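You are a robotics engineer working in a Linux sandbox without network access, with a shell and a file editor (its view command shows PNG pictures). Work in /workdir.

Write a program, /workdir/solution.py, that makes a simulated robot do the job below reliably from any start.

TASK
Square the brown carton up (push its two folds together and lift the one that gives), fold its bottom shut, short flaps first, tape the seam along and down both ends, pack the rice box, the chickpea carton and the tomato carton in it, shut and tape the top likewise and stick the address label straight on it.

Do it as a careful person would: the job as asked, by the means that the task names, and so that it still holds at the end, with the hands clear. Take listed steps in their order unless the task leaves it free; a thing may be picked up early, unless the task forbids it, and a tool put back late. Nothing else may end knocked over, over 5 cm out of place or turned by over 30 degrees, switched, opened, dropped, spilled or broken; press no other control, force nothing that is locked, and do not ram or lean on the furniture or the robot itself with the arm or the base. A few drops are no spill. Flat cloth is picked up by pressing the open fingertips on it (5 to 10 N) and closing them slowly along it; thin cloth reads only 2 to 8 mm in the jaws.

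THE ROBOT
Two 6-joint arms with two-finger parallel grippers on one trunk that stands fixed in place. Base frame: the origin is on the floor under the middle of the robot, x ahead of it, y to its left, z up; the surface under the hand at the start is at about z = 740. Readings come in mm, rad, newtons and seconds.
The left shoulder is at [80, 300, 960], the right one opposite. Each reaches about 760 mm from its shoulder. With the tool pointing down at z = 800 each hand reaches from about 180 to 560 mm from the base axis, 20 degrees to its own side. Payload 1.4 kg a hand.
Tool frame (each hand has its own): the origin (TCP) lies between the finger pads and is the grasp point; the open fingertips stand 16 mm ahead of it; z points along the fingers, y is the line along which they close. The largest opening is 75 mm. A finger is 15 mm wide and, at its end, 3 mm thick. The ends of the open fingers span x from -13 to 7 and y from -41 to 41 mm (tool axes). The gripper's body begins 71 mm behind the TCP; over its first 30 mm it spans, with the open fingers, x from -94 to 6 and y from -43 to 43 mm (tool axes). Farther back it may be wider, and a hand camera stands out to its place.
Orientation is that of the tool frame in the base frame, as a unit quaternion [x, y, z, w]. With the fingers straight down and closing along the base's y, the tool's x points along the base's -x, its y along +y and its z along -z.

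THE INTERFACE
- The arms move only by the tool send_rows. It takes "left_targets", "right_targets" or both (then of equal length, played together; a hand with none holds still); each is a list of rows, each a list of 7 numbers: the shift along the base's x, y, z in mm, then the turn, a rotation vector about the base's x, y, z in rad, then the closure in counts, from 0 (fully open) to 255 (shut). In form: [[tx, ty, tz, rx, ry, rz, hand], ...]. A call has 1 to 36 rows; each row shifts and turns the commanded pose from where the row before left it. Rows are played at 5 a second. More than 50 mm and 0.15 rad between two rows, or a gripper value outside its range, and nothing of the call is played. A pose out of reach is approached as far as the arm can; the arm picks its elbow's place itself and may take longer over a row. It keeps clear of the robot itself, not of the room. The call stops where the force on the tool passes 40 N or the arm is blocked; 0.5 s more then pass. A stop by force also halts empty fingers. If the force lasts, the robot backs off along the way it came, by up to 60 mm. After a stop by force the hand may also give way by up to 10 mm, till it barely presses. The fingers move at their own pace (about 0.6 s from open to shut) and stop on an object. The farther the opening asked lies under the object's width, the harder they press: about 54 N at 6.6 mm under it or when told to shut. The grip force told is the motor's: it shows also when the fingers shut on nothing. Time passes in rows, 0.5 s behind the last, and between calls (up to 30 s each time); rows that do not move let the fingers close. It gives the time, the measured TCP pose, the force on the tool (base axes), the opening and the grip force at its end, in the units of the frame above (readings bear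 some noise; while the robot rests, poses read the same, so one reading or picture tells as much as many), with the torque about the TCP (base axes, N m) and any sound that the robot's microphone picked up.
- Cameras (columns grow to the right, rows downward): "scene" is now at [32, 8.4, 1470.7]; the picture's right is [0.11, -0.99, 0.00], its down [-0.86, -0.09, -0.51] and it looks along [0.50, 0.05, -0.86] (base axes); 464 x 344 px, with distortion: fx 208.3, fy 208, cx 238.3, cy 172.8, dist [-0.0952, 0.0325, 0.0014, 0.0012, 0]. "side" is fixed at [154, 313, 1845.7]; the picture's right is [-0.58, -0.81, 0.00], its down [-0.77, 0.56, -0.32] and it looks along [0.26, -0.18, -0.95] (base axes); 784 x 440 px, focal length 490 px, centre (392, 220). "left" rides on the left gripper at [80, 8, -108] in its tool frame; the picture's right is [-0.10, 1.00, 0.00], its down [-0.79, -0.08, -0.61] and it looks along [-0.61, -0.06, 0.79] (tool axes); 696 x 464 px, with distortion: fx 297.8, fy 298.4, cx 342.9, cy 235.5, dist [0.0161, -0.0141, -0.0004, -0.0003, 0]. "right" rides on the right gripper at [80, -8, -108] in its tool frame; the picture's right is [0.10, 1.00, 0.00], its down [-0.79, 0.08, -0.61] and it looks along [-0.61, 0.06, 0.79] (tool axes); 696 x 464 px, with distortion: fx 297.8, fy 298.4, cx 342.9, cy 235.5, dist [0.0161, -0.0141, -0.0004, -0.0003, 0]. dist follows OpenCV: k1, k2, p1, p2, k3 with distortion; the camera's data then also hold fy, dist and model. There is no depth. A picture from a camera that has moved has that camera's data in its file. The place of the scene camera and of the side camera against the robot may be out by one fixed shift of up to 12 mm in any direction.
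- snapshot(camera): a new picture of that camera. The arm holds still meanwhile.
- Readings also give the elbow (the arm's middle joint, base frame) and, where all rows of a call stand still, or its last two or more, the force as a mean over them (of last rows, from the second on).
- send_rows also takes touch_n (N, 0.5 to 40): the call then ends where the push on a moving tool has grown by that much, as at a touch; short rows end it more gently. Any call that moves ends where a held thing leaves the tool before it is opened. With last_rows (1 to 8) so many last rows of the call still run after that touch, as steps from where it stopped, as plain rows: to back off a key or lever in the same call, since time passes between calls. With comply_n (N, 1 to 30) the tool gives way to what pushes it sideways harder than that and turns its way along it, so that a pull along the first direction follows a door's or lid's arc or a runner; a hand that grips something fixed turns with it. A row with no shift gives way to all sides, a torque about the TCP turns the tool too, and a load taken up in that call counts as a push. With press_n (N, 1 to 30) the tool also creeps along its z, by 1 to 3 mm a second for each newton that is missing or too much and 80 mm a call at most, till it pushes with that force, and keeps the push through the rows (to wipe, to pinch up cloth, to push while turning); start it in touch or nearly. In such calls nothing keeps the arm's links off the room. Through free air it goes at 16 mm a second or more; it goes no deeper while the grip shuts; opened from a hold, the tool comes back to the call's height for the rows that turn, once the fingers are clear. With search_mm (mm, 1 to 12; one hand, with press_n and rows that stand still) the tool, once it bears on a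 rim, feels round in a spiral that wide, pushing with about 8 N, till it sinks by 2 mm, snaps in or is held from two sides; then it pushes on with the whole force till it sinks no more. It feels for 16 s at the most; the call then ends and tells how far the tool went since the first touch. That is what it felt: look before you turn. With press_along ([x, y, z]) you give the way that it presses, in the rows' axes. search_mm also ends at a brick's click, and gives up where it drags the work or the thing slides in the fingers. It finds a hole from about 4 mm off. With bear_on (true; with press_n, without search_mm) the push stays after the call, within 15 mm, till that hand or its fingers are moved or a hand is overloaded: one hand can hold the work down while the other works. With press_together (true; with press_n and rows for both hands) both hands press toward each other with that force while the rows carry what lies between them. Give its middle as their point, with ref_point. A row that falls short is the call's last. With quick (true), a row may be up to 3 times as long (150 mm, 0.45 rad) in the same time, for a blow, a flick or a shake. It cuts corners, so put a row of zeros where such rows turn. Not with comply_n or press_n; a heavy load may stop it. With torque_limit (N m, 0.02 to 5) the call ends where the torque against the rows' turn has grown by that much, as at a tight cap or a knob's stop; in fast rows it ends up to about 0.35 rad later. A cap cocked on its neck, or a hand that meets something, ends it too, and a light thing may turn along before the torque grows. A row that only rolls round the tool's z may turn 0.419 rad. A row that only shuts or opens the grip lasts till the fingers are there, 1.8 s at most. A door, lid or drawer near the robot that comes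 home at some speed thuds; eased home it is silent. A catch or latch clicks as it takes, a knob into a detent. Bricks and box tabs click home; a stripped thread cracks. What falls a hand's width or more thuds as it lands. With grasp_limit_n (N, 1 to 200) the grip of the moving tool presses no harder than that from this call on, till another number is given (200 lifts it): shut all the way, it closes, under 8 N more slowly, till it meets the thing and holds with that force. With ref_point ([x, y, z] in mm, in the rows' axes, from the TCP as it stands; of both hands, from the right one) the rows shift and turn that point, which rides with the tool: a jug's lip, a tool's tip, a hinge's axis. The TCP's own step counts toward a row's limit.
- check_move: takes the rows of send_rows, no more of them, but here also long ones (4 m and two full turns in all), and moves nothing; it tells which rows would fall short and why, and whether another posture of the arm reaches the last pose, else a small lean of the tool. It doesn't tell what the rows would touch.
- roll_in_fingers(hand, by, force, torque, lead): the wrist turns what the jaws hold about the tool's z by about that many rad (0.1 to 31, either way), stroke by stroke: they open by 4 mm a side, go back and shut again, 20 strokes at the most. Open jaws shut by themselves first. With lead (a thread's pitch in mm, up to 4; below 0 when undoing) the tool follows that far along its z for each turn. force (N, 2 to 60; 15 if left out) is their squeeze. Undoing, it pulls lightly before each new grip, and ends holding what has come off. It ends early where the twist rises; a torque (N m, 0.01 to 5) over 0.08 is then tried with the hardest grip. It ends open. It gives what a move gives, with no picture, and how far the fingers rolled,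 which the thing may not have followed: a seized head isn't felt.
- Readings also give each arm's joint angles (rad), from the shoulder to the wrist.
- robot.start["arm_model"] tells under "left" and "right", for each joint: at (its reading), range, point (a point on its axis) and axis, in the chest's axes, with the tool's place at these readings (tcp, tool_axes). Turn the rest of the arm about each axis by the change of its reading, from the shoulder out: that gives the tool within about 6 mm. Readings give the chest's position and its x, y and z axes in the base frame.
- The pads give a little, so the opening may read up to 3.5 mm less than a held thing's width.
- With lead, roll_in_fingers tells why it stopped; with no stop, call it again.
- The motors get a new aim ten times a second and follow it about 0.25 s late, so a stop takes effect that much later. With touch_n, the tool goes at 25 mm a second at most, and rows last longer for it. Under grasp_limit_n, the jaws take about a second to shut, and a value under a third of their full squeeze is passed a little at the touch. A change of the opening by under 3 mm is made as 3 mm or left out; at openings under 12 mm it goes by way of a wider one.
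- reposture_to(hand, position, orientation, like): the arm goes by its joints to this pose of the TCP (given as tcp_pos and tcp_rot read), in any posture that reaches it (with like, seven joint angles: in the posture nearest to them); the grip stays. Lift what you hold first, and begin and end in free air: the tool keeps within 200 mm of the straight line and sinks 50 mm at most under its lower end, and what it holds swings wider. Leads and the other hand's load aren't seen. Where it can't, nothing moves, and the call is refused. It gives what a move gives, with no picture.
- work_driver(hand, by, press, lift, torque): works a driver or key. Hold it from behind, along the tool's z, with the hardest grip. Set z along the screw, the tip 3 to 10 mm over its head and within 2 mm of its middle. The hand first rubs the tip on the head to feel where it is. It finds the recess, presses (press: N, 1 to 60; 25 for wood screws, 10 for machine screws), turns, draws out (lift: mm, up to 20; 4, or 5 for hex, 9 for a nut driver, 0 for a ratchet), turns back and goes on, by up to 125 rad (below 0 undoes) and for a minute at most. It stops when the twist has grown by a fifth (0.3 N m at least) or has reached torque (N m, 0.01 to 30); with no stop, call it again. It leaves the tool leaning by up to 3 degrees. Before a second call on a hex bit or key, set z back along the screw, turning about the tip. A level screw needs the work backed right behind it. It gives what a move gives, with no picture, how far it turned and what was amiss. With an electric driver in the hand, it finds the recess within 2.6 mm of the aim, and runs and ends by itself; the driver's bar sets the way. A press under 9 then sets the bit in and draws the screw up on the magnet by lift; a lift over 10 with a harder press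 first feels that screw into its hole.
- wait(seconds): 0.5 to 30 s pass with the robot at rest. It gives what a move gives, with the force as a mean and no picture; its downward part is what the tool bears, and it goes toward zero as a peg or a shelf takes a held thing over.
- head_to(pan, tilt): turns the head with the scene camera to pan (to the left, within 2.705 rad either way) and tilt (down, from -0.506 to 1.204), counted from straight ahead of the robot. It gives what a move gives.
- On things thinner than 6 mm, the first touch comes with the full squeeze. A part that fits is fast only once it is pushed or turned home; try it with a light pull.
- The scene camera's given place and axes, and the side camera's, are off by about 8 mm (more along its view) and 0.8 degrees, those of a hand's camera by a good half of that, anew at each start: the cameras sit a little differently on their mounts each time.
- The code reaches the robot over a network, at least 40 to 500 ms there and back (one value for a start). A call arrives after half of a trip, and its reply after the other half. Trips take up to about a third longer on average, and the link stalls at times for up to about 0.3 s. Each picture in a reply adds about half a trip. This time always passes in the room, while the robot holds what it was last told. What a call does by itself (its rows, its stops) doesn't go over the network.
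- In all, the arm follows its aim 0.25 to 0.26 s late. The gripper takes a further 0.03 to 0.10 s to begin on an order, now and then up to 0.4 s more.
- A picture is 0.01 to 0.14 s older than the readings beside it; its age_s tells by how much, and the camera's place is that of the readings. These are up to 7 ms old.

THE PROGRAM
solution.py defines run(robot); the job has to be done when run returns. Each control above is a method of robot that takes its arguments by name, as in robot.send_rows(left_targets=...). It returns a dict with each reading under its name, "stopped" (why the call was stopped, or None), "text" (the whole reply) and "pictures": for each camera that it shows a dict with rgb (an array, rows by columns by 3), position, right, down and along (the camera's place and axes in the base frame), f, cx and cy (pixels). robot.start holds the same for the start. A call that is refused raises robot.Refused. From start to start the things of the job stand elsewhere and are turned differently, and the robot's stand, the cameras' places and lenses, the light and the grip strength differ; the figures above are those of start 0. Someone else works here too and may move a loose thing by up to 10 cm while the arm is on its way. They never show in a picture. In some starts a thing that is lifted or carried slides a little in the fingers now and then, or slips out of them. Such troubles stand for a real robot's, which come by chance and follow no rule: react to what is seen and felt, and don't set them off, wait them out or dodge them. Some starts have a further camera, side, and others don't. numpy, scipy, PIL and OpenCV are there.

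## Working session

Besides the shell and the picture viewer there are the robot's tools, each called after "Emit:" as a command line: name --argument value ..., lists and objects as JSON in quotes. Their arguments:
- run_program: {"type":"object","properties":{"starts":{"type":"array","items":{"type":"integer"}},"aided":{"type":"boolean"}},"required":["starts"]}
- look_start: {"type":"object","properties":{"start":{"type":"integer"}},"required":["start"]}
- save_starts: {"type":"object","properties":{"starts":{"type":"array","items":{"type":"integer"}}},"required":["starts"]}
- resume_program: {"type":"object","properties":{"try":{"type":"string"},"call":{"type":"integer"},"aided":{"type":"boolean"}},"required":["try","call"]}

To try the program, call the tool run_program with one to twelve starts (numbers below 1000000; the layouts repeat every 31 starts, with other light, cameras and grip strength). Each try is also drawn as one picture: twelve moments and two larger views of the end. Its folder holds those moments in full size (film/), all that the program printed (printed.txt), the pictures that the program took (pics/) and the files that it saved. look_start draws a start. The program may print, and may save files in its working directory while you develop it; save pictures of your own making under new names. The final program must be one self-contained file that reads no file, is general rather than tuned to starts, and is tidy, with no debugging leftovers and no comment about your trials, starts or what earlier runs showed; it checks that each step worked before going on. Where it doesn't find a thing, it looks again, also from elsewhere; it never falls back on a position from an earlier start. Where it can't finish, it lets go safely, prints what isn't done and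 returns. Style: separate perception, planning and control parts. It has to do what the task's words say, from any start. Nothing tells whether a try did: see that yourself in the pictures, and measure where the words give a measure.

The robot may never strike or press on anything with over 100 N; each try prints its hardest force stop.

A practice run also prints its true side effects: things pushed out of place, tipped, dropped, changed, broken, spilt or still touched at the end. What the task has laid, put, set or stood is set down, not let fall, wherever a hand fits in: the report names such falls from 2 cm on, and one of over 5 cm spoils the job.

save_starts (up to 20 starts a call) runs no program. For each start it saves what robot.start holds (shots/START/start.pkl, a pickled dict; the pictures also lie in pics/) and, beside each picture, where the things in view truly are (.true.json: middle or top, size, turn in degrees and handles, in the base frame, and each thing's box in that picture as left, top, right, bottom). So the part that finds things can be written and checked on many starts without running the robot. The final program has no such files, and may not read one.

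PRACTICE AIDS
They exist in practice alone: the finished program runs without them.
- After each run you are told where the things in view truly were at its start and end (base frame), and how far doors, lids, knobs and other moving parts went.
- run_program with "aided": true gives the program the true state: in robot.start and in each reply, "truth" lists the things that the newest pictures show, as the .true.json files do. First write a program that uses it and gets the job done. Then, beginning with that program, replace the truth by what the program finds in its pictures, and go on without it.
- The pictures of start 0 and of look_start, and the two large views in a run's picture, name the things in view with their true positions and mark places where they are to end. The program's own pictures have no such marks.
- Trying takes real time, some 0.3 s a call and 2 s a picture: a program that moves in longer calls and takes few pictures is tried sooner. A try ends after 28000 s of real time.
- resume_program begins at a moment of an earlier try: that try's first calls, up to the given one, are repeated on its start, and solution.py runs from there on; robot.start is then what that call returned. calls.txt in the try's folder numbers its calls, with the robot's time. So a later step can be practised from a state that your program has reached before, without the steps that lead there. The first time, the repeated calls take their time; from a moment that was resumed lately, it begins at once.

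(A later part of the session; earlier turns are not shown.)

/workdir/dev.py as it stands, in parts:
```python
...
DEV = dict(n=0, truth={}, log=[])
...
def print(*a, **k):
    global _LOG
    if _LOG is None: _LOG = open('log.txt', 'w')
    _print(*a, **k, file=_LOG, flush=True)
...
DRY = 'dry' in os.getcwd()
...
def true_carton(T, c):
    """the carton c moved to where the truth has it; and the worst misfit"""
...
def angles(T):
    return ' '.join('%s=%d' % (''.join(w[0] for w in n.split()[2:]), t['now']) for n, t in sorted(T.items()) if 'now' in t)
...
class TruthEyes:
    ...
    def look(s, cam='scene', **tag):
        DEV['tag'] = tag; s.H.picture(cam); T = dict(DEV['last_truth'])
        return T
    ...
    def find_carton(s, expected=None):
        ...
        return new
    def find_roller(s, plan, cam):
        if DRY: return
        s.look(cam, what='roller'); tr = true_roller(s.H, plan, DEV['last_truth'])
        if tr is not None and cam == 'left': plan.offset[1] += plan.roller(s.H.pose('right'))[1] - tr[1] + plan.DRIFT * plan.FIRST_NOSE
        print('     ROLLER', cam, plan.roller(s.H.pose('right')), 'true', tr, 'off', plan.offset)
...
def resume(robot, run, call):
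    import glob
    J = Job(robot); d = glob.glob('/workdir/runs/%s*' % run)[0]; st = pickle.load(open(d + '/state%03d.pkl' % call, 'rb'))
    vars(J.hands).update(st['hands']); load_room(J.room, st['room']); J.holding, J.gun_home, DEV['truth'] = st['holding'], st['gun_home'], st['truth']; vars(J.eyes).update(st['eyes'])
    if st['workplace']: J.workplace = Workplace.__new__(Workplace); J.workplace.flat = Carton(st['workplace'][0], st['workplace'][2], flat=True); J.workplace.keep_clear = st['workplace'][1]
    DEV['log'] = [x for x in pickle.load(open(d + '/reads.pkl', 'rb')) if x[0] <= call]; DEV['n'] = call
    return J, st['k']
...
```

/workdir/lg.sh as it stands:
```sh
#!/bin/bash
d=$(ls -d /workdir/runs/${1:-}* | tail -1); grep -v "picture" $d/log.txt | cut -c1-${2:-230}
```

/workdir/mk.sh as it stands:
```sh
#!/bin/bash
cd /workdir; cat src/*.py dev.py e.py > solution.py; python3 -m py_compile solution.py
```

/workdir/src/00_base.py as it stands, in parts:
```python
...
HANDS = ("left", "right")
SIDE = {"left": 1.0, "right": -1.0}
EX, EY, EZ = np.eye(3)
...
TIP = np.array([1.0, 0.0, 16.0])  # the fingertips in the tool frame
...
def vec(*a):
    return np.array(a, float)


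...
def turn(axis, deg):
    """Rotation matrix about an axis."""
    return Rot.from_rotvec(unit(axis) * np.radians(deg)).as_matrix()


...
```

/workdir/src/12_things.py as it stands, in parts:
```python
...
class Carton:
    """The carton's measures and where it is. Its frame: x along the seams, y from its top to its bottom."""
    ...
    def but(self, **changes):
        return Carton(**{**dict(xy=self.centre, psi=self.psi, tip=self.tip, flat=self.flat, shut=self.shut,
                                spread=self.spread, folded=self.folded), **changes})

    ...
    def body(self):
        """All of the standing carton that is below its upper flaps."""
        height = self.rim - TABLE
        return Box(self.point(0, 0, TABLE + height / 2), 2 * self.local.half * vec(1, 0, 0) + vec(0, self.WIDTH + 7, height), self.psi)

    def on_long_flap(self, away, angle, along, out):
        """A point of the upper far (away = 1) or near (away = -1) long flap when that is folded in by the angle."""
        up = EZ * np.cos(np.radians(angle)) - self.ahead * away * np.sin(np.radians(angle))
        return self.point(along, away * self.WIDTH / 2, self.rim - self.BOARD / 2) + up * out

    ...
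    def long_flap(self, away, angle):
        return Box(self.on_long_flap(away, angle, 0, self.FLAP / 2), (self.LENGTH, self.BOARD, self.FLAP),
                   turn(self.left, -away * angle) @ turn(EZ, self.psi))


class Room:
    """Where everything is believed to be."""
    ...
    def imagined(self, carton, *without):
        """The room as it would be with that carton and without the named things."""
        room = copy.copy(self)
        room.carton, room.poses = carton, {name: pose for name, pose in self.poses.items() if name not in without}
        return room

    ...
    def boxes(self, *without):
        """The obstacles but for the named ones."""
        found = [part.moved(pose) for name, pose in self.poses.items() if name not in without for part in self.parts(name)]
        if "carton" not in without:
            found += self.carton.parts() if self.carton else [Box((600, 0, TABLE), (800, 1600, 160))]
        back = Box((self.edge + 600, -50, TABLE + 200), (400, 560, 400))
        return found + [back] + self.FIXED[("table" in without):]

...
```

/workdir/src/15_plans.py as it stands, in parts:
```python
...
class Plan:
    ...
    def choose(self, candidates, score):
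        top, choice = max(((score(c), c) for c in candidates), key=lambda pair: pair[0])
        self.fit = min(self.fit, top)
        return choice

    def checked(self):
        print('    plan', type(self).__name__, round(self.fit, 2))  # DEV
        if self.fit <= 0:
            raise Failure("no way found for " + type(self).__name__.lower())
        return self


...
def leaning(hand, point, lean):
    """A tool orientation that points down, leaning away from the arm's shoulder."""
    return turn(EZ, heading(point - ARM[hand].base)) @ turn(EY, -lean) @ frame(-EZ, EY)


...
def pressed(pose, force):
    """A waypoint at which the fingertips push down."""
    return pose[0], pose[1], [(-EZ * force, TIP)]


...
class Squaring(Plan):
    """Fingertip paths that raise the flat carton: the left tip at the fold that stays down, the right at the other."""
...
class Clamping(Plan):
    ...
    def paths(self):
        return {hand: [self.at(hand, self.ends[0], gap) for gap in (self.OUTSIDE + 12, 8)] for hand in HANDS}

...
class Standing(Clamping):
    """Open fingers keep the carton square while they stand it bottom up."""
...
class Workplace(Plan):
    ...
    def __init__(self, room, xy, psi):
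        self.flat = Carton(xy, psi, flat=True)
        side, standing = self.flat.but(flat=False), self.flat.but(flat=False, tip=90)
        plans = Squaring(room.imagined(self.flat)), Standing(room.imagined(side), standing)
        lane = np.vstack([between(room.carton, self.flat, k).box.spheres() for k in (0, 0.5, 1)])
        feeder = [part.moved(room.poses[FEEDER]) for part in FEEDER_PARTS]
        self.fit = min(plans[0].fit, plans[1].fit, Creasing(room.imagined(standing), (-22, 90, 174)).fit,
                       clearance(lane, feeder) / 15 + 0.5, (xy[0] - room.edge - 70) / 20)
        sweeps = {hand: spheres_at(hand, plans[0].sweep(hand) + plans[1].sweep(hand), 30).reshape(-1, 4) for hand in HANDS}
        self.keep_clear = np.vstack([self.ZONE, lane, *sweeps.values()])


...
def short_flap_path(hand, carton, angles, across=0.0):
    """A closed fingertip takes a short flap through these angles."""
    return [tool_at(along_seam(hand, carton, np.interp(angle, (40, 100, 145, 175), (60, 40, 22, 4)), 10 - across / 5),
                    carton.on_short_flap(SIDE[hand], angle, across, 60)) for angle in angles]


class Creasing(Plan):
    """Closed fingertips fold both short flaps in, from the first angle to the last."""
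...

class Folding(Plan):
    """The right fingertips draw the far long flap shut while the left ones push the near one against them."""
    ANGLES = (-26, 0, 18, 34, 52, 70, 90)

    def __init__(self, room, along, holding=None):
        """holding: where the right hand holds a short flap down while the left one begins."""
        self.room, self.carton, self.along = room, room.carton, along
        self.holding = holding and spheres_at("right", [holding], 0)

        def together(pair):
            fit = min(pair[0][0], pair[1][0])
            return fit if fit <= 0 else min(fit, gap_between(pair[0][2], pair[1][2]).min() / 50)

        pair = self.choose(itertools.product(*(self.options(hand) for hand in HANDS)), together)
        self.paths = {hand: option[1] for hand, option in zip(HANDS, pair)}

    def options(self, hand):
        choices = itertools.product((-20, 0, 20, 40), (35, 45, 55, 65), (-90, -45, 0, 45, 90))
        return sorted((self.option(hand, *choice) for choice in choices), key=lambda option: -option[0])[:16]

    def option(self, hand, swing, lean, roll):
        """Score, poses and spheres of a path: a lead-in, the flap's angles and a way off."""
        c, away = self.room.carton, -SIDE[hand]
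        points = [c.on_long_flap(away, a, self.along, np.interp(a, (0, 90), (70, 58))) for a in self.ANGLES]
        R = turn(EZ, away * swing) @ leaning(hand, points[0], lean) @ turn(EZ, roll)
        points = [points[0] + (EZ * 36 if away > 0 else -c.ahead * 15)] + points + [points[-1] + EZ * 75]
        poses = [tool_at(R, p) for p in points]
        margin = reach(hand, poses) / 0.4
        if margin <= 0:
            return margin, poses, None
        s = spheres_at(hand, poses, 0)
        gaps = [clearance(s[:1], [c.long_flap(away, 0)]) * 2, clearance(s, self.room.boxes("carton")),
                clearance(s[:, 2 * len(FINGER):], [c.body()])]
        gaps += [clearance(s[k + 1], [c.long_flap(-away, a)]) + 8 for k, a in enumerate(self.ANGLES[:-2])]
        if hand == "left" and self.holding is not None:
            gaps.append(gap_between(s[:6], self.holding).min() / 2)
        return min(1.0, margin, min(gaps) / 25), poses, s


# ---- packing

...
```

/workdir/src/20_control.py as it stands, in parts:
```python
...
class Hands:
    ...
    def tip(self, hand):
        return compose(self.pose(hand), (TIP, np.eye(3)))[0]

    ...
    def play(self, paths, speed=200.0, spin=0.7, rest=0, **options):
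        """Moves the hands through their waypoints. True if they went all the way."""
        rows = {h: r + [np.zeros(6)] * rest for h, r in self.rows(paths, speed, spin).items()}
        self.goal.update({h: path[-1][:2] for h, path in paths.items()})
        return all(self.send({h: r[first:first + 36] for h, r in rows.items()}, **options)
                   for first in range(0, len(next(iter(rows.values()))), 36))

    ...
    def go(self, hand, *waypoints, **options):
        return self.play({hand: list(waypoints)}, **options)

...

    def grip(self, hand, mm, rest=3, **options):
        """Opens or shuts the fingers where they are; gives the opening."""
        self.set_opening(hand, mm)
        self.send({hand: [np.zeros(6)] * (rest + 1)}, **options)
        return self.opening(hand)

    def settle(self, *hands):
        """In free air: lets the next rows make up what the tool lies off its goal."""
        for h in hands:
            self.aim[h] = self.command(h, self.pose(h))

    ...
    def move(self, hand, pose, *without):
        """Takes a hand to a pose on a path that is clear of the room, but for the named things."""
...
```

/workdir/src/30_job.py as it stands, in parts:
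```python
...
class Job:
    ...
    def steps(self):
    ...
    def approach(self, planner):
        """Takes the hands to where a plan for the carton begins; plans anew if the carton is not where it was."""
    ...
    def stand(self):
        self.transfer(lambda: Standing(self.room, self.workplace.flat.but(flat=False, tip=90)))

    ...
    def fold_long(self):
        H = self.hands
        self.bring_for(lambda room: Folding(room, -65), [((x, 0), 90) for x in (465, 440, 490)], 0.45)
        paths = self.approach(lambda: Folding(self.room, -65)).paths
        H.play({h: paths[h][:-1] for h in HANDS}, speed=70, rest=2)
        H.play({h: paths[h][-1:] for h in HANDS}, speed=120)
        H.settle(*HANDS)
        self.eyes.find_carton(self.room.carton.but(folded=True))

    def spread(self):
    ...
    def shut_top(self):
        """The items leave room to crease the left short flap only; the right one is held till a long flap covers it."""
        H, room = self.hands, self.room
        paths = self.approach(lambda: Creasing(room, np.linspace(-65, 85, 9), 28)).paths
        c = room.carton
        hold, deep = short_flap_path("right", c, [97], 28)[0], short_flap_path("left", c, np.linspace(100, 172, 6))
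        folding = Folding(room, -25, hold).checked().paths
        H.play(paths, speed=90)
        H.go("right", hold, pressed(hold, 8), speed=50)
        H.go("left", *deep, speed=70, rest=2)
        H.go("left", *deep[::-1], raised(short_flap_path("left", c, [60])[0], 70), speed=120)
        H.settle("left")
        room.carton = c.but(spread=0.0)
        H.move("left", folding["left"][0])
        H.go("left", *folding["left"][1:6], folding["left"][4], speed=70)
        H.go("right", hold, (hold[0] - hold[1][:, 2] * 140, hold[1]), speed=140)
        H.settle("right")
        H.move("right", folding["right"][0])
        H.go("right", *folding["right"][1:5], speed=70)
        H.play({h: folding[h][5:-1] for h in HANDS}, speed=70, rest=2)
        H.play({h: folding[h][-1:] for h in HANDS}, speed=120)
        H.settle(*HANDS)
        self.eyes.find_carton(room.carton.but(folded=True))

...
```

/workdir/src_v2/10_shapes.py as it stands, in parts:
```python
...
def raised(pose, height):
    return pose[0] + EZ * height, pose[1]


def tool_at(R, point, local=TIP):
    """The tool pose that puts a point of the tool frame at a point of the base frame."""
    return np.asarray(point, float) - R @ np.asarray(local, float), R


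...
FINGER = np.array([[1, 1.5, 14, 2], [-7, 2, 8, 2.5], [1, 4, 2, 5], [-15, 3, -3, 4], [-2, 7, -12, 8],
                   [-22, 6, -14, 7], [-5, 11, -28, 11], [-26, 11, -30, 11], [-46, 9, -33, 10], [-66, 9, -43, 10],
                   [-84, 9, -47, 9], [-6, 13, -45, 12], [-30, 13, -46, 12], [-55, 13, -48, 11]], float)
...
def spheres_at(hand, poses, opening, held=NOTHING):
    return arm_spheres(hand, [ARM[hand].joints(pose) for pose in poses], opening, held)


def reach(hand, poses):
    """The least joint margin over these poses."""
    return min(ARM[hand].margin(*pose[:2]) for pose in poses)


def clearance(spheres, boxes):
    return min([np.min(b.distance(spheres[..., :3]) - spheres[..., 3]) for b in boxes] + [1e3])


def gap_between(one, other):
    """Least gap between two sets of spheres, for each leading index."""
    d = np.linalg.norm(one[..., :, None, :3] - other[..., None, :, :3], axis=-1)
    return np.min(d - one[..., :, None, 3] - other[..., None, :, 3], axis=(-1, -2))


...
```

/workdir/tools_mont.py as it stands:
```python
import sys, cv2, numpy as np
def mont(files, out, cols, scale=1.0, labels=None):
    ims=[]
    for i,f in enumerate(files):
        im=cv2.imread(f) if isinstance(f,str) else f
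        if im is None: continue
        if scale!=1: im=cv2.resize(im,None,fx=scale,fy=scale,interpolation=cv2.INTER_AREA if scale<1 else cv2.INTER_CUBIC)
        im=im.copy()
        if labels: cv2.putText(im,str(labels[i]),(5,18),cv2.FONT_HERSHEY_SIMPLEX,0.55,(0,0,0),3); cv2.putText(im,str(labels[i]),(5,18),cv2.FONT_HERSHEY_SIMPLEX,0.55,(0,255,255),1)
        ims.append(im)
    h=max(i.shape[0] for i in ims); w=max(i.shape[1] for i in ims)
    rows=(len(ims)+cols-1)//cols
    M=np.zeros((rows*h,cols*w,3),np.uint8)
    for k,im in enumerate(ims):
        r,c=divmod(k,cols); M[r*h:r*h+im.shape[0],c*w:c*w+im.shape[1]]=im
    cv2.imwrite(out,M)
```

View /workdir/v/a.png

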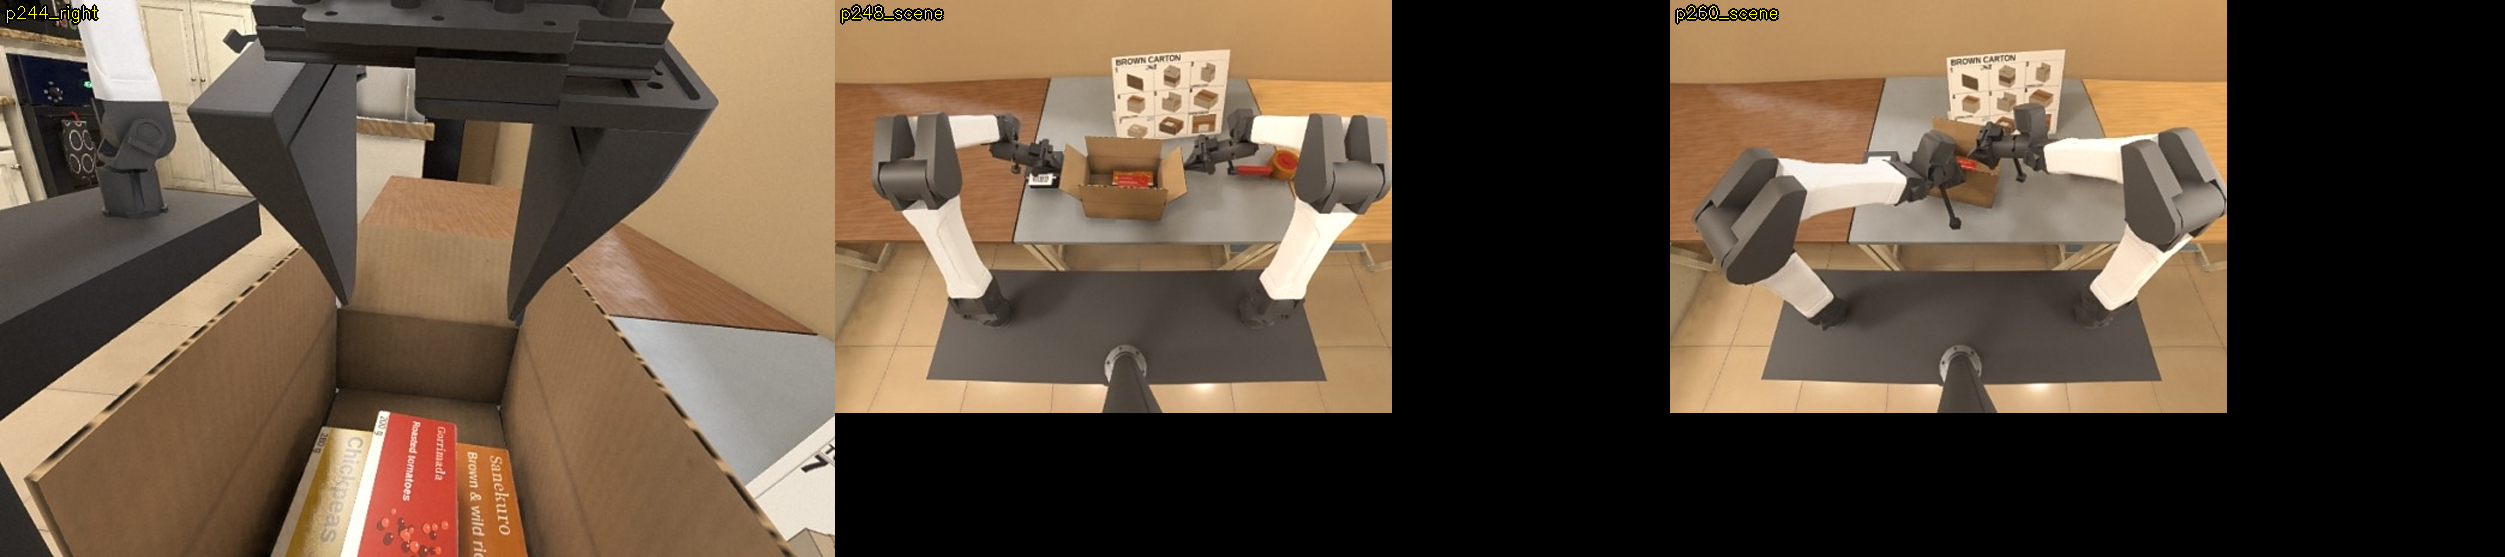

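```bash
cd /workdir; cp -r src src_v3; python3 - <<'E'
import re
p='src/15_plans.py'; s=open(p).read()
a=s.index('class Folding(Plan):'); b=s.index('# ---- packing')
s=s[:a]+'''class Folding(Plan):
    """The right fingertips draw the far long flap shut and the left ones push the near one, one after the other.
    A flap is stiffer than the carton's hold on the table, so the other hand has to steady the carton meanwhile."""
    ANGLES, OUT, FORCE = (0, 18, 36, 54, 72, 90), {"left": 66.0, "right": 59.0}, 4.2

    def __init__(self, room, along, holding=None):
        """holding: where the right hand holds a short flap down while the left one begins."""
        self.room, self.carton, self.along = room, room.carton, along
        self.holding = holding and spheres_at("right", [holding], 0)

        def together(pair):
            fit = min(pair[0][0], pair[1][0])
            return fit if fit <= 0 else min(fit, gap_between(pair[0][2][[1, 5, 7], None], pair[1][2][[1, 5, 7]]).min() / 50)

        pair = self.choose(itertools.product(*(self.options(hand) for hand in HANDS)), together)
        self.paths = {hand: option[1][:2] for hand, option in zip(HANDS, pair)}
        self.arcs = {hand: [pose + ([(self.push(hand, a), TIP)],) for a, pose in zip(self.ANGLES, option[1][2:])]
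                     for hand, option in zip(HANDS, pair)}

    def push(self, hand, angle):
        return (self.carton.ahead * SIDE[hand] * np.cos(np.radians(angle)) - EZ * np.sin(np.radians(angle))) * self.FORCE

    def backstop(self):
        """Waypoints at which the left fingertips, low on the near flap, take up the pull of the right ones."""
        pose = tool_at(self.arcs["left"][0][1], self.carton.on_long_flap(-1, -8, self.along, 30))
        return [pose + ([(-self.push("right", a) * vec(0.7, 0.7, 0), TIP)],) for a in self.ANGLES]

    def options(self, hand):
        choices = itertools.product((-20, 0, 20, 40, 55), (35, 45, 55, 65), (-90, -45, 0, 45, 90))
        return sorted((self.option(hand, *choice) for choice in choices), key=lambda option: -option[0])[:12]

    def option(self, hand, swing, lean, roll):
        """Score, poses and spheres of a path: two poses that lead in, the flap's angles and a way off."""
        c, away = self.room.carton, -SIDE[hand]
        points = [c.on_long_flap(away, a, self.along, self.OUT[hand] - 5 * (a / 90) * (away < 0)) for a in self.ANGLES]
        R = turn(EZ, away * swing) @ leaning(hand, points[0], lean) @ turn(EZ, roll)
        lead = [c.ahead * 40 + EZ * 45, c.ahead * 40] if away > 0 else [-c.ahead * 40, -c.ahead * 22]
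        poses = [tool_at(R, p) for p in [points[0] + d for d in lead] + points + [points[-1] + EZ * 75]]
        margin = reach(hand, poses) / 0.35
        if margin <= 0:
            return margin, poses, None
        s = spheres_at(hand, poses, 0)
        gaps = [clearance(s[:2], [c.long_flap(away, 0)]) * 2, clearance(s, self.room.boxes("carton")),
                clearance(s[:, 2 * len(FINGER):], [c.body()]), clearance(s[2], [c.long_flap(away, 25)]) * 2 + 12]
        gaps += [clearance(s[k + 2], [c.long_flap(-away, 0)]) + 8 for k in range(len(self.ANGLES))]
        if hand == "left" and self.holding is not None:
            gaps.append(gap_between(s[:6], self.holding).min() / 2)
        return min(1.0, margin, min(gaps) / 25), poses, s


'''+s[b:]
open(p,'w').write(s)
p='src/30_job.py'; s=open(p).read()
s=s.replace('''        paths = self.approach(lambda: Folding(self.room, -65)).paths
        H.play({h: paths[h][:-1] for h in HANDS}, speed=70, rest=2)
        H.play({h: paths[h][-1:] for h in HANDS}, speed=120)
        H.settle(*HANDS)
        self.eyes.find_carton(self.room.carton.but(folded=True))
''','''        plan = self.approach(lambda: Folding(self.room, -65))
        H.play({"left": [plan.paths["left"][1], plan.backstop()[-1]], "right": plan.paths["right"]}, speed=90)
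        H.play({"left": plan.backstop(), "right": plan.arcs["right"]}, speed=70)
        self.eyes.peek()  # DEV
        H.bear("right", plan.arcs["right"][-1], 13)
        self.eyes.peek()  # DEV
        H.go("left", plan.paths["left"][1], *plan.arcs["left"], speed=70, rest=1)
        self.eyes.peek()  # DEV
        self.leave_flaps(plan)

    def leave_flaps(self, plan):
        H = self.hands
        H.play({h: [plan.arcs[h][-1], raised(plan.arcs[h][-1], 75)] for h in HANDS}, speed=120)
        H.settle(*HANDS)
        self.eyes.find_carton(self.room.carton.but(folded=True))
''')
a=s.index('        folding = Folding(room, -25, hold)'); b=s.index('    # ---- packing')
s=s[:a]+'''        plan = Folding(room, -25, hold).checked()
        H.play(paths, speed=90)
        H.go("right", hold, speed=50)
        H.bear("right", hold, 13)
        self.eyes.peek()  # DEV
        H.go("left", *deep, speed=70, rest=2)
        H.go("left", *deep[::-1], raised(short_flap_path("left", c, [60])[0], 70), speed=120)
        H.settle("left")
        room.carton = c.but(spread=0.0)
        H.move("left", plan.paths["left"][0])
        self.eyes.peek()  # DEV
        H.go("left", *plan.arcs["left"][:1], speed=70)  # DEV
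        self.eyes.peek()  # DEV
        H.go("left", *plan.arcs["left"][:2], speed=70)  # DEV
        self.eyes.peek()  # DEV
        H.go("left", *plan.arcs["left"][2:3], speed=70)
        self.eyes.peek()  # DEV
        H.go("right", hold, (hold[0] - hold[1][:, 2] * 140, hold[1]), speed=140)
        H.settle("right")
        H.go("left", *plan.arcs["left"][3:], speed=70)
        H.bear("left", plan.arcs["left"][-1], 13)
        self.eyes.peek()  # DEV
        H.move("right", plan.paths["right"][0])
        H.go("right", plan.paths["right"][1], *plan.arcs["right"], speed=70, rest=1)
        self.eyes.peek()  # DEV
        self.leave_flaps(plan)

'''+s[b:]
open(p,'w').write(s)
p='src/20_control.py'; s=open(p).read()
s=s.replace('''    def grip(self, hand''','''    def bear(self, hand, pose, force):
        """Presses the fingertips down on what lies at about that pose, whatever its height."""
        for _ in range(2):
            self.go(hand, pressed(pose, force), speed=60, rest=1)
            pose = raised(pose, self.tip(hand)[2] - (pose[0] + pose[1] @ TIP)[2])

    def grip(self, hand''')
open(p,'w').write(s)
p='dev.py'; s=open(p).read()
s=s.replace('''    def find_roller(s, plan, cam):''','''    def peek(s):
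        if DRY: return
        T = s.look(what='peek'); new, miss = true_carton(T, s.room.carton)
        print('   peek', new and new.centre[:2], new and round(new.psi, 1), 'tilt', T.get('brown carton', {}).get('tilt'), angles(T))
    def find_roller(s, plan, cam):''')
open(p,'w').write(s)
E
./mk.sh; cat dry.py dryall.sh; time python3 dry.py 2 | tail -5; grep -E "Folding|!!!" /tmp/dry*/log.txt | head
```

```text
# kinematic dry run of solution.py
import sys,os,pickle,json,glob,numpy as np
src=open('/workdir/solution.py').read()
D='/tmp/dry'+sys.argv[1]; os.makedirs(D,exist_ok=True); os.chdir(D)
G={'__name__':'sol'}; exec(compile(src,'solution.py','exec'),G)
Rot=G['Rot']; Box=G['Box']; turn=G['turn']; EZ=G['EZ']; vec=G['vec']
def truth(i):
    T={}
    for f in glob.glob(f'/workdir/shots/{i}/pics/*.true.json'):
        for t in json.load(open(f))['things']: T[t['name']]=t
    return T
class Fake:
    class Refused(Exception): pass
    def __init__(s,i,state=None):
        s.start=pickle.load(open(f'/workdir/shots/{i}/start.pkl','rb')); s.T=truth(i); s.start['truth']=list(s.T.values())
        if 'red tape gun' not in s.T or 'brown carton' not in s.T:
            o=truth(20 if i!=29 else i)
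            if 'red tape gun' not in s.T: s.T['red tape gun']=dict(o['red tape gun'],centre=[520,-260,769.]); s.start['truth']=list(s.T.values())
        if state: s.start.update(state)
        for o in os.environ.get('OBS','').split():
            n,v=o.split(':'); v=[float(x) for x in v.split(',')]
            for k,t in s.T.items():
                if n in k: t['centre'][:2]=v[:2]; t['yaw']=v[2]
        s.o={k:v for k,v in s.start.items() if k not in('pictures',)}; s.n=0; s.floor={}
        s.M={h:G['ArmModel'](h) for h in G['HANDS']}; T=s.T
        s.obs={n[:4]:Box(T[n]['centre'],T[n]['size'],T[n]['yaw']) for n in('rice box','chickpea carton','tomato carton')}
        l=T['address label']; Rl=turn(EZ,l['yaw']); s.obs['feeder']=Box(np.array(l['centre'])+Rl[:,1]*26-EZ*38,[120,118,75],l['yaw'])
        if 'red tape gun' in T:
            g=T['red tape gun']; Rg=turn(EZ,g['yaw']); gc=np.array(g['centre'])
            s.obs['roll']=Box(gc+Rg@vec(36,7.5,0),[100,100,58],Rg); s.obs['handle']=Box(gc+Rg@vec(-89,-17,0),[128,24,36],Rg)
        s.obs['table']=Box([800,0,640],[1100,2000,200],0); s.obs['beam']=Box([0,0,835],[260,900,80],0)
    def pose(s,h): return np.array(s.o[h+'_tcp_pos']),Rot.from_quat(s.o[h+'_tcp_rot']).as_matrix()
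    def send_rows(s,left_targets=None,right_targets=None,**k):
        s.n+=1; rows={h:r for h,r in(('left',left_targets),('right',right_targets)) if r}; worst={}; s.o['stopped']=None; s.o['text']=''
        for i in range(len(next(iter(rows.values())))):
            sp={}
            for h in G['HANDS']:
                p,R=s.pose(h)
                if h in rows:
                    r=rows[h][i]; assert np.linalg.norm(r[:3])<=50 and np.linalg.norm(r[3:6])<=0.15 or k.get('quick')
                    r=np.array(r); ref=s.pose('right')[0]+k['ref_point'] if 'ref_point' in k and i==0 and h=='left' else locals().get('ref')
                    if 'ref_point' in k: p=ref+Rot.from_rotvec(r[3:6]).as_matrix()@(p-ref); ref=ref+(r[:3] if h=='right' else 0)
                    p=p+r[:3]; R=Rot.from_rotvec(r[3:6]).as_matrix()@R
                    want=75*(1-r[6]/255)
                    if 'grasp_limit_n' in k: s.floor[h]=(24 if s.o[h+'_opening']>40 else 0) if i==0 else s.floor[h]
                    elif want>0: s.floor[h]=0
                    s.o[h+'_opening']=max(want,s.floor.get(h,0))
                sp[h]=G['spheres_at'](h,[(p,R)],s.o[h+'_opening'])[0]
                if h in rows:
                    low=np.min(sp[h][:,2]-sp[h][:,3])-740
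                    if 'touch_n' in k and low<0 and r[2]<0: p=p-EZ*low; s.o['stopped']='touch'; sp[h]=G['spheres_at'](h,[(p,R)],s.o[h+'_opening'])[0]
                    s.o[h+'_tcp_pos']=list(p); s.o[h+'_tcp_rot']=list(Rot.from_matrix(R).as_quat())
                    q,m=s.M[h].solve(p,R)
                    if m<0.03 and m<worst.get(h+' REACH',(9,))[0]: worst[h+' REACH']=(round(m,2),i,np.round(q,2).tolist(),np.round(p).tolist())
                    for n,b in list(s.obs.items())[3:4]+list(s.obs.items())[-2:]:
                        c=G['clearance'](sp[h],[b])
                        if c<(-1 if n=='table' else 5) and c<worst.get(h+' '+n,(99,))[0]: worst[h+' '+n]=(round(c),i)
            g=G['gap_between'](sp['left'],sp['right'])
            if g<15 and g<worst.get('hands',(99,))[0]: worst['hands']=(round(g),i)
            if s.o['stopped']: break
        s.o['clock']+=0.2*i+0.7
        if worst: print(s.n,str(worst).replace('np.float64',''))
        return dict(s.o)
    def snapshot(s,camera):
        s.n+=1; return dict(truth=list(s.T.values()),pictures={camera:s.start['pictures'][camera]},text='',stopped=None)
    def __getattr__(s,n):
        def f(**k): s.n+=1; return dict(s.o)
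        return f
state=None
if len(sys.argv)>3:
    state=[x for x in pickle.load(open(glob.glob('/workdir/runs/%s*'%sys.argv[2])[0]+'/reads.pkl','rb')) if x[0]<=int(sys.argv[3])][-1][1]
r=Fake(int(sys.argv[1]),state); G['run'](r); print('calls',r.n,'t',r.o['clock']); os.system(os.environ.get('F',"grep -v -e '^ *[0-9]* t' -e picture -e 'bbf' -e '^ *$' -e '^        ' -e span -e level log.txt"))
#!/bin/bash
cd /workdir
one(){ OMP_NUM_THREADS=1 OPENBLAS_NUM_THREADS=1 python3 dry.py $1 > /tmp/dryout_$1.txt 2>&1; }
export -f one
echo ${@:-$(seq 0 30)} | tr ' ' '\n' | xargs -P2 -I{} bash -c 'one {}'
for i in ${@:-$(seq 0 30)}; do python3 - $i <<'P'
import sys,re
t=open('/tmp/dryout_%s.txt'%sys.argv[1]).read()
low=[f'{a}{b}' for a,b in re.findall(r'plan (\w+) (-?[\d.]+)',t) if float(b)<0.4]
last=re.findall(r'step (\d+)',t)
print(sys.argv[1],'step',last[-1:] ,re.findall(r'edge (\d+)',t),re.findall(r'workplace (\[.*?\])',t),'moves',t.count('Moving'),low,re.findall(r'!!! (\w+\(.*\))\n',t)[:1] or (t[-200:] if '!!!' in t or 'Error' in t else ''),[l[:70] for l in t.split('\n') if re.match(r'\d+ \{',l) and not re.match(r"\d+ \{'(left|right) table': \(-[0-9],",l) and 'REACH\': ((0.0' not in l])
P
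done
    plan Carrying 1.0
    plan Moving 1.0
=== MARK 305 step 16 end t 709
31 {'left table': (-5, 12), 'right table': (-5, 0)}
calls 305 t 709.1000000000003
/tmp/dry0/log.txt:    plan Folding 0.82
/tmp/dry0/log.txt:    plan Folding 0.71
/tmp/dry1/log.txt:    plan Folding 0.82
/tmp/dry1/log.txt:    plan Folding 0.71
/tmp/dry10/log.txt:    plan Folding 0.8
/tmp/dry10/log.txt:    plan Folding 0.71
/tmp/dry11/log.txt:    plan Folding 0.74
/tmp/dry11/log.txt:    plan Folding 0.71
/tmp/dry12/log.txt:    plan Folding 0.73
/tmp/dry12/log.txt:    plan Folding 0.71
real	0m18.645s
user	0m17.602s
sys	0m0.823s
```

```bash
cd /workdir; grep -E "Folding|!!!" /tmp/dry2/log.txt; cat > t28.py <<'E'
from lib import *
import time
for tip,shut,along in ((90,0,-65),(270,1,-25)):
  for x in (380,420,450,480):
    room=Room(); room.carton=Carton((x,0),90,tip=tip,shut=shut); t=time.time()
    c=room.carton
    f=Folding(room,along,short_flap_path('right',c,[97],28)[0] if tip==270 else None)
    print(tip,x,round(f.fit,2),[ (np.round(f.arcs[h][0][1][:,2],2).tolist(),np.round(f.arcs[h][0][1][:,0],2).tolist()) for h in HANDS],round(time.time()-t,1))
E
python3 t28.py
cat > e.py <<'E'
def exp(robot):
    J,k=resume(robot,'056_start95',96); steps(J,k,k+1,tries=1)
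E
./mk.sh
```

```text
    plan Folding 0.53
    plan Folding 0.48
90 380 0.77 [([0.72, -0.55, -0.42], [-0.34, 0.26, -0.91]), ([0.28, 0.77, -0.57], [-0.8, -0.14, -0.58])] 0.6
90 420 0.76 [([0.76, -0.49, -0.42], [-0.35, 0.23, -0.91]), ([0.31, 0.76, -0.57], [-0.81, -0.11, -0.58])] 0.5
90 450 0.51 [([0.5, -0.29, -0.82], [0.5, 0.86, -0.0]), ([0.36, 0.83, -0.42], [-0.77, 0.01, -0.64])] 0.4
90 480 0.01 [([0.51, -0.26, -0.82], [0.46, 0.89, -0.0]), ([0.35, 0.74, -0.57], [-0.24, -0.52, -0.82])] 0.4
270 380 0.81 [([0.41, -0.57, -0.71], [0.81, 0.59, -0.0]), ([0.01, 0.82, -0.57], [-0.01, -0.57, -0.82])] 0.7
270 420 0.72 [([0.46, -0.54, -0.71], [0.76, 0.65, -0.0]), ([0.05, 0.82, -0.57], [-0.03, -0.57, -0.82])] 0.6
270 450 0.48 [([0.48, -0.52, -0.71], [0.73, 0.68, -0.0]), ([0.28, 0.77, -0.57], [-0.2, -0.54, -0.82])] 0.6
270 480 0.36 [([0.51, -0.49, -0.71], [0.7, 0.72, -0.0]), ([0.3, 0.76, -0.57], [-0.21, -0.53, -0.82])] 0.5
```

```bash
cd /workdir; python3 - <<'E'
p='src/15_plans.py'; s=open(p).read()
s=s.replace('''        gaps += [clearance(s[k + 2], [c.long_flap(-away, 0)]) + 8 for k in range(len(self.ANGLES))]
        if hand == "left" and self.holding is not None:
            gaps.append(gap_between(s[:6], self.holding).min() / 2)
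''','''        if hand == ("right" if self.holding is None else "left"):
            gaps.append(clearance(s[2:-1], [c.long_flap(-away, 0)]) + 8)
        if hand == "left" and self.holding is not None:
            gaps.append(gap_between(s[:5], self.holding).min() / 2)
        self.why[hand, swing, lean, roll] = np.append(margin, np.array(gaps) / 25).round(2)  # DEV
''').replace('''        self.holding = holding and spheres_at("right", [holding], 0)

        def together''','''        self.holding = holding and spheres_at("right", [holding], 0)
        self.why = {}  # DEV

        def together''')
open(p,'w').write(s)
E
cat >> t28.py <<'E'
    if x>=450:
        for h in HANDS: print('   ',[(k[1:],v.tolist()) for k,v in sorted(f.why.items(),key=lambda kv:-kv[1].min()) if k[0]==h][:2])
E
python3 t28.py | cut -c1-200
```

```text
90 380 0.77 [([0.72, -0.55, -0.42], [-0.34, 0.26, -0.91]), ([0.28, 0.77, -0.57], [-0.8, -0.14, -0.58])] 0.5
90 420 0.76 [([0.76, -0.49, -0.42], [-0.35, 0.23, -0.91]), ([0.31, 0.76, -0.57], [-0.81, -0.11, -0.58])] 0.5
90 450 0.51 [([0.5, -0.29, -0.82], [0.5, 0.86, -0.0]), ([0.36, 0.83, -0.42], [-0.77, 0.01, -0.64])] 0.4
    [((-20, 55, 0), [3.09, 1.48, 3.64, 1.53, 2.5]), ((-20, 35, 90), [1.79, 1.45, 3.47, 1.38, 2.49])]
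    [((40, 65, 45), [1.22, 0.58, 0.51, 0.74, 1.22, 1.61]), ((40, 55, 0), [0.64, 0.37, 1.69, 1.53, 0.88, 2.08])]
90 480 0.01 [([0.51, -0.26, -0.82], [0.46, 0.89, -0.0]), ([0.35, 0.74, -0.57], [-0.24, -0.52, -0.82])] 0.3
    [((-20, 55, 0), [2.96, 1.49, 4.05, 1.53, 2.51]), ((0, 35, 90), [1.4, 1.46, 4.66, 1.38, 2.49])]
    [((0, 45, 45), [0.41, 0.17, 0.44, 1.26, 0.66, 0.01]), ((40, 55, 0), [0.01, 0.33, 0.52, 1.53, 0.84, 2.04])]
270 380 0.81 [([0.59, -0.4, -0.71], [0.56, 0.83, -0.0]), ([0.01, 0.82, -0.57], [-0.01, -0.57, -0.82])] 0.6
270 420 0.72 [([0.61, -0.35, -0.71], [0.5, 0.87, -0.0]), ([0.05, 0.82, -0.57], [-0.03, -0.57, -0.82])] 0.6
270 450 0.54 [([0.73, -0.37, -0.57], [-0.68, -0.45, -0.58]), ([0.45, 0.54, -0.71], [-0.86, 0.07, -0.5])] 0.6
    [((-20, 45, 90), [2.35, 1.49, 2.62, 0.9, 2.52, 4.54, 0.88]), ((0, 45, 90), [1.4, 1.48, 2.43, 0.85, 2.51, 3.9, 0.89])]
    [((20, 45, 45), [1.1, 0.97, 0.77, 1.25, 1.53]), ((0, 35, 45), [0.53, 0.84, 0.93, 1.71, 1.37])]
270 480 0.36 [([0.65, -0.29, -0.71], [0.41, 0.91, -0.0]), ([0.3, 0.76, -0.57], [-0.21, -0.53, -0.82])] 0.5
    [((0, 65, 0), [1.68, 1.48, 2.49, 1.04, 2.46, 4.46, 0.89]), ((-20, 65, 0), [1.93, 1.54, 1.48, 1.07, 2.52, 4.57, 0.88])]
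    [((40, 55, 0), [0.64, 0.44, 0.36, 1.03, 0.93]), ((20, 45, 0), [0.51, 0.35, 0.36, 0.57, 1.08])]
```

```bash
cd /workdir; python3 - <<'E'
p='src/15_plans.py'; s=open(p).read()
s=s.replace('''        side, standing = self.flat.but(flat=False), self.flat.but(flat=False, tip=90)
        plans = Squaring(room.imagined(self.flat)), Standing(room.imagined(side), standing)''','''        side = self.flat.but(flat=False)
        self.standing = side.but(xy=(min(xy[0], max(435, room.edge + 92)), xy[1]), tip=90)
        plans = Squaring(room.imagined(self.flat)), Standing(room.imagined(side), self.standing)''')
s=s.replace("Creasing(room.imagined(standing), (-22, 90, 174))","Creasing(room.imagined(self.standing), (-22, 90, 174))")
open(p,'w').write(s)
p='src/30_job.py'; s=open(p).read()
s=s.replace("Standing(self.room, self.workplace.flat.but(flat=False, tip=90))","Standing(self.room, self.workplace.standing)")
s=s.replace("[((x, 0), 90) for x in (465, 440, 490)], 0.45)","[((x, 0), 90) for x in (435, 415, 455, 470)], 0.35)")
open(p,'w').write(s)
p='dev.py'; s=open(p).read()
s=s.replace("J.workplace.keep_clear = st['workplace'][1]","J.workplace.keep_clear = st['workplace'][1]; f = J.workplace.flat; J.workplace.standing = f.but(flat=False, tip=90, xy=(min(f.centre[0], max(435, J.room.edge + 92)), f.centre[1]))")
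open(p,'w').write(s)
E
cat > e.py <<'E'
def exp(robot):
    J,k=resume(robot,'056_start109',85); steps(J,k,k,tries=1)
E
./mk.sh
```

```text
(no output)
```

Emit:
resume_program --try "056_start109" --call 85 --aided true

```text
start 109: the program ran to its end; ended at 194 s after 13 calls; force stops 0; side effects: none; picture: runs/057_start109/film.png
truly, at the start (base frame, mm): brown carton middle [364.0, 56.0, 742.0], turned -79.0 degrees; rice box middle [329.0, 274.0, 760.0], turned -136.0 degrees; brown carton inside top [320.0, 47.0, 828.0], turned -79.0 degrees; chickpea carton middle [459.0, 298.0, 761.0], turned 107.0 degrees; tomato carton middle [357.0, -562.0, 759.0], turned 72.0 degrees; address label middle [577.0, 229.0, 815.0], turned -101.0 degrees; brown carton back bottom flap middle [305.0, -129.0, 752.0], turned to 0.0 degrees (shut 90.0, open 0.0); brown carton back wall middle [397.0, -111.0, 752.0], turned to 178.0 degrees (shut 90.0, open 0.0); brown carton left wall middle [357.0, 90.0, 749.0], turned to 2.0 degrees (shut 90.0, open 0.0); brown carton front bottom flap middle [272.0, 37.0, 742.0], turned to 0.0 degrees (shut 90.0, open 0.0); brown carton left bottom flap middle [269.0, 72.0, 749.0], turned to 0.0 degrees (shut 90.0, open 0.0); brown carton back top flap middle [489.0, -92.0, 752.0], turned to 0.0 degrees (shut 90.0, open 0.0); brown carton left top flap middle [445.0, 108.0, 749.0], turned to 0.0 degrees (shut 90.0, open 0.0); brown carton front top flap middle [456.0, 74.0, 742.0], turned to 0.0 degrees (shut 90.0, open 0.0); label feeder middle [603.0, 224.0, 777.0], turned -101.0 degrees; red tape gun middle [443.0, -368.0, 769.0], turned -2.0 degrees
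truly, at the end (base frame, mm): brown carton middle [352.0, 7.0, 876.0], turned -96.0 degrees; rice box middle [407.0, 282.0, 760.0], turned -137.0 degrees; brown carton inside top [438.0, -2.0, 921.0], turned -96.0 degrees; chickpea carton middle [519.0, 398.0, 761.0], turned 105.0 degrees; tomato carton middle [357.0, -562.0, 759.0], turned 72.0 degrees; address label middle [577.0, 229.0, 815.0], turned -101.0 degrees; brown carton right bottom flap middle [431.0, -83.0, 922.0], turned to 91.8 degrees (shut 90.0, open 0.0); brown carton front bottom flap middle [383.0, 4.0, 957.0], turned to 46.7 degrees (shut 90.0, open 0.0); brown carton back bottom flap middle [490.0, -12.0, 953.0], turned to 52.6 degrees (shut 90.0, open 0.0); brown carton right wall middle [426.0, -126.0, 876.0], turned to 88.2 degrees (shut 90.0, open 0.0); brown carton back wall middle [524.0, -15.0, 876.0], turned to 91.8 degrees (shut 90.0, open 0.0); brown carton left bottom flap middle [444.0, 74.0, 923.0], turned to 90.9 degrees (shut 90.0, open 0.0); brown carton left wall middle [450.0, 117.0, 876.0], turned to 88.2 degrees (shut 90.0, open 0.0); brown carton back top flap middle [523.0, -15.0, 783.0], turned to 1.7 degrees (shut 90.0, open 0.0); brown carton front top flap middle [352.0, 7.0, 783.0], turned to 1.0 degrees (shut 90.0, open 0.0); brown carton left top flap middle [449.0, 116.0, 787.0], turned to 1.3 degrees (shut 90.0, open 0.0)
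truly, parts that move: brown carton back bottom flap turns from 90 (shut) to 0 (open) degrees: 0 at the start, 0 to 90.3 on the way, 52.6 at the end; brown carton back wall turns from 90 (shut) to 0 (open) degrees: 178 at the start, 45 to 178 on the way, 91.8 at the end; brown carton left wall turns from 90 (shut) to 0 (open) degrees: 2 at the start, 2 to 135 on the way, 88.2 at the end; brown carton front bottom flap turns from 90 (shut) to 0 (open) degrees: 0 at the start, 0 to 90.4 on the way, 46.7 at the end; brown carton left bottom flap turns from 90 (shut) to 0 (open) degrees: 0 at the start, 0 to 169.7 on the way, 90.9 at the end; brown carton back top flap turns from 90 (shut) to 0 (open) degrees: 0 at the start, -8.6 to 4.2 on the way, 1.7 at the end; brown carton left top flap turns from 90 (shut) to 0 (open) degrees: 0 at the start, 0 to 13.5 on the way, 1.3 at the end; brown carton front top flap turns from 90 (shut) to 0 (open) degrees: 0 at the start, -0.8 to 5.6 on the way, 1 at the end
```

```bash
cd /workdir; ./lg.sh 057
```

```text
=== MARK 85 step 5 fold the long bottom flaps t 170
    plan Folding 0.55
 86 t176.2 | l [292 -60 1005] e[-1.9 -0.9 1.3] r[0 0 0] F[0 -2 0] o0.0 
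 87 t180.2 | r [545 -79 1037] e[-0.1 -1.6 0.3] r[0 -1 0] F[-2 0 -1] o0.0 
   carton tip 90 [425.3   0. ] 89.5 off [-0.2 -0.2] -0.1 miss 1 bbf=0 btf=0 bw=91 fbf=1 ftf=0 lbf=91 ltf=1 lw=88 rbf=92
 89 t182.0 | l [328 -60 969] e[0.7 0.9 1.6] r[0 0 0] F[-1 -1 0] o0.0 | r [545 -79 992] e[2.4 0.4 1.6] r[0 0 0] F[0 0 1] o0.0 
 90 t185.5 | l [328 -60 969] e[-1.7 1.2 -0.9] r[0 0 0] F[-2 0 2] o0.0 | r [443 -82 923] e[21.1 4.2 22.3] r[2 -7 0] F[2 -3 9] o0.0 
   peek [435.6  -6.4] 83.9 tilt 90 bbf=90 btf=2 bw=89 fbf=3 ftf=5 lbf=90 ltf=1 lw=90 rbf=92
 92 t187.1 | r [435 -92 902] e[27.6 13.4 39.5] r[6 -10  1] F[4 -2 16] o0.0 
 93 t188.1 | r [435 -92 911] e[25.4 12.5 32.9] r[5 -9 1] F[5 1 12] o0.0 
   peek [435.5  -6.4] 83.9 tilt 90 bbf=90 btf=2 bw=89 fbf=3 ftf=5 lbf=90 ltf=1 lw=90 rbf=92
 95 t192.3 | l [385 -56 929] e[6.8 -10.6 16.1] r[-3 -3 0] F[-5 0 13] o0.0 
   peek [438.6  -6.6] 84.0 tilt 90 bbf=90 btf=4 bw=89 fbf=90 ftf=0 lbf=91 ltf=1 lw=90
 97 t194.1 | l [393 -61 1014] e[1.1 -1.3 -0.8] r[0 0 0] F[0 0 -1] o0.0 | r [446 -78 1008] e[2.1 1.9 -2. ] r[0 0 0] F[0 1 0] o0.0 
   carton tip 90 [437.7  -4. ] 83.7 off [12.4 -4. ] -5.9 miss 2 bbf=52 btf=1 bw=91 fbf=46 ftf=1 lbf=90 ltf=1 lw=88
=== MARK 98 step 6 end t 194
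```

```bash
cd /workdir; cat > e.py <<'E'
def exp(robot):
    J,k=resume(robot,'056_start111',245); steps(J,k,k,tries=1)
E
./mk.sh
```

```text
(no output)
```

Emit:
resume_program --try "056_start111" --call 245 --aided true

```text
start 111: the program ran to its end; ended at 643 s after 28 calls; force stops 0; side effects: none; picture: runs/058_start111/film.png
truly, at the start (base frame, mm): brown carton middle [407.0, -79.0, 742.0], turned -65.0 degrees; rice box middle [382.0, 315.0, 760.0], turned 99.0 degrees; brown carton inside top [366.0, -98.0, 828.0], turned -65.0 degrees; chickpea carton middle [462.0, 138.0, 761.0], turned 8.0 degrees; tomato carton middle [414.0, -560.0, 759.0], turned 146.0 degrees; address label middle [504.0, 272.0, 815.0], turned -89.0 degrees; brown carton left wall middle [392.0, -47.0, 749.0], turned to 2.0 degrees (shut 90.0, open 0.0); brown carton left bottom flap middle [310.0, -85.0, 749.0], turned to 0.0 degrees (shut 90.0, open 0.0); brown carton left top flap middle [473.0, -9.0, 749.0], turned to 0.0 degrees (shut 90.0, open 0.0); label feeder middle [530.0, 273.0, 777.0], turned -89.0 degrees; brown carton front bottom flap middle [322.0, -119.0, 742.0], turned to 0.0 degrees (shut 90.0, open 0.0); brown carton front top flap middle [492.0, -39.0, 742.0], turned to 0.0 degrees (shut 90.0, open 0.0); brown carton right bottom flap middle [413.0, -303.0, 745.0], turned to -0.0 degrees (shut 90.0, open 0.0); brown carton back bottom flap middle [394.0, -272.0, 752.0], turned to 0.0 degrees (shut 90.0, open 0.0); red tape gun middle [503.0, -429.0, 769.0], turned 1.0 degrees; brown carton back wall middle [479.0, -232.0, 752.0], turned to 178.0 degrees (shut 90.0, open 0.0)
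truly, at the end (base frame, mm): brown carton middle [543.0, 0.0, 792.0], turned -94.0 degrees; rice box middle [500.0, -31.0, 767.0], turned -94.0 degrees; brown carton inside top [456.0, 6.0, 748.0], turned -94.0 degrees; chickpea carton middle [413.0, -23.0, 768.0], turned -91.0 degrees; tomato carton middle [455.0, -27.0, 807.0], turned -93.0 degrees; address label middle [504.0, 272.0, 815.0], turned -89.0 degrees; brown carton back top flap middle [404.0, 3.0, 869.0], turned to 52.9 degrees (shut 90.0, open 0.0); brown carton front top flap middle [512.0, 2.0, 873.0], turned to 45.2 degrees (shut 90.0, open 0.0); brown carton right top flap middle [449.0, -76.0, 840.0], turned to 88.9 degrees (shut 90.0, open 0.0); brown carton left top flap middle [463.0, 81.0, 837.0], turned to 92.9 degrees (shut 90.0, open 0.0); brown carton back wall middle [369.0, 5.0, 792.0], turned to 92.3 degrees (shut 90.0, open 0.0); brown carton right wall middle [448.0, -119.0, 792.0], turned to 87.7 degrees (shut 90.0, open 0.0); brown carton back bottom flap middle [412.0, 2.0, 742.0], turned to 90.0 degrees (shut 90.0, open 0.0); brown carton left wall middle [464.0, 124.0, 792.0], turned to 87.7 degrees (shut 90.0, open 0.0); brown carton front bottom flap middle [500.0, 3.0, 742.0], turned to 90.0 degrees (shut 90.0, open 0.0); brown carton left bottom flap middle [463.0, 81.0, 745.0], turned to 89.7 degrees (shut 90.0, open 0.0)
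truly, parts that move: brown carton left wall turns from 90 (shut) to 0 (open) degrees: 2 at the start, 2 to 135 on the way, 87.7 at the end; brown carton left bottom flap turns from 90 (shut) to 0 (open) degrees: 0 at the start, 0 to 166.9 on the way, 89.7 at the end; brown carton left top flap turns from 90 (shut) to 0 (open) degrees: 0 at the start, -76.7 to 169.6 on the way, 92.9 at the end; brown carton front bottom flap turns from 90 (shut) to 0 (open) degrees: 0 at the start, 0 to 90.3 on the way, 90 at the end; brown carton front top flap turns from 90 (shut) to 0 (open) degrees: 0 at the start, -1.7 to 85.9 on the way, 45.2 at the end; brown carton right bottom flap turns from 90 (shut) to 0 (open) degrees: -0 at the start, -0.1 to 163.5 on the way, 89.7 at the end; brown carton back bottom flap turns from 90 (shut) to 0 (open) degrees: 0 at the start, 0 to 90 on the way, 90 at the end; brown carton back wall turns from 90 (shut) to 0 (open) degrees: 178 at the start, 45 to 178 on the way, 92.3 at the end
```

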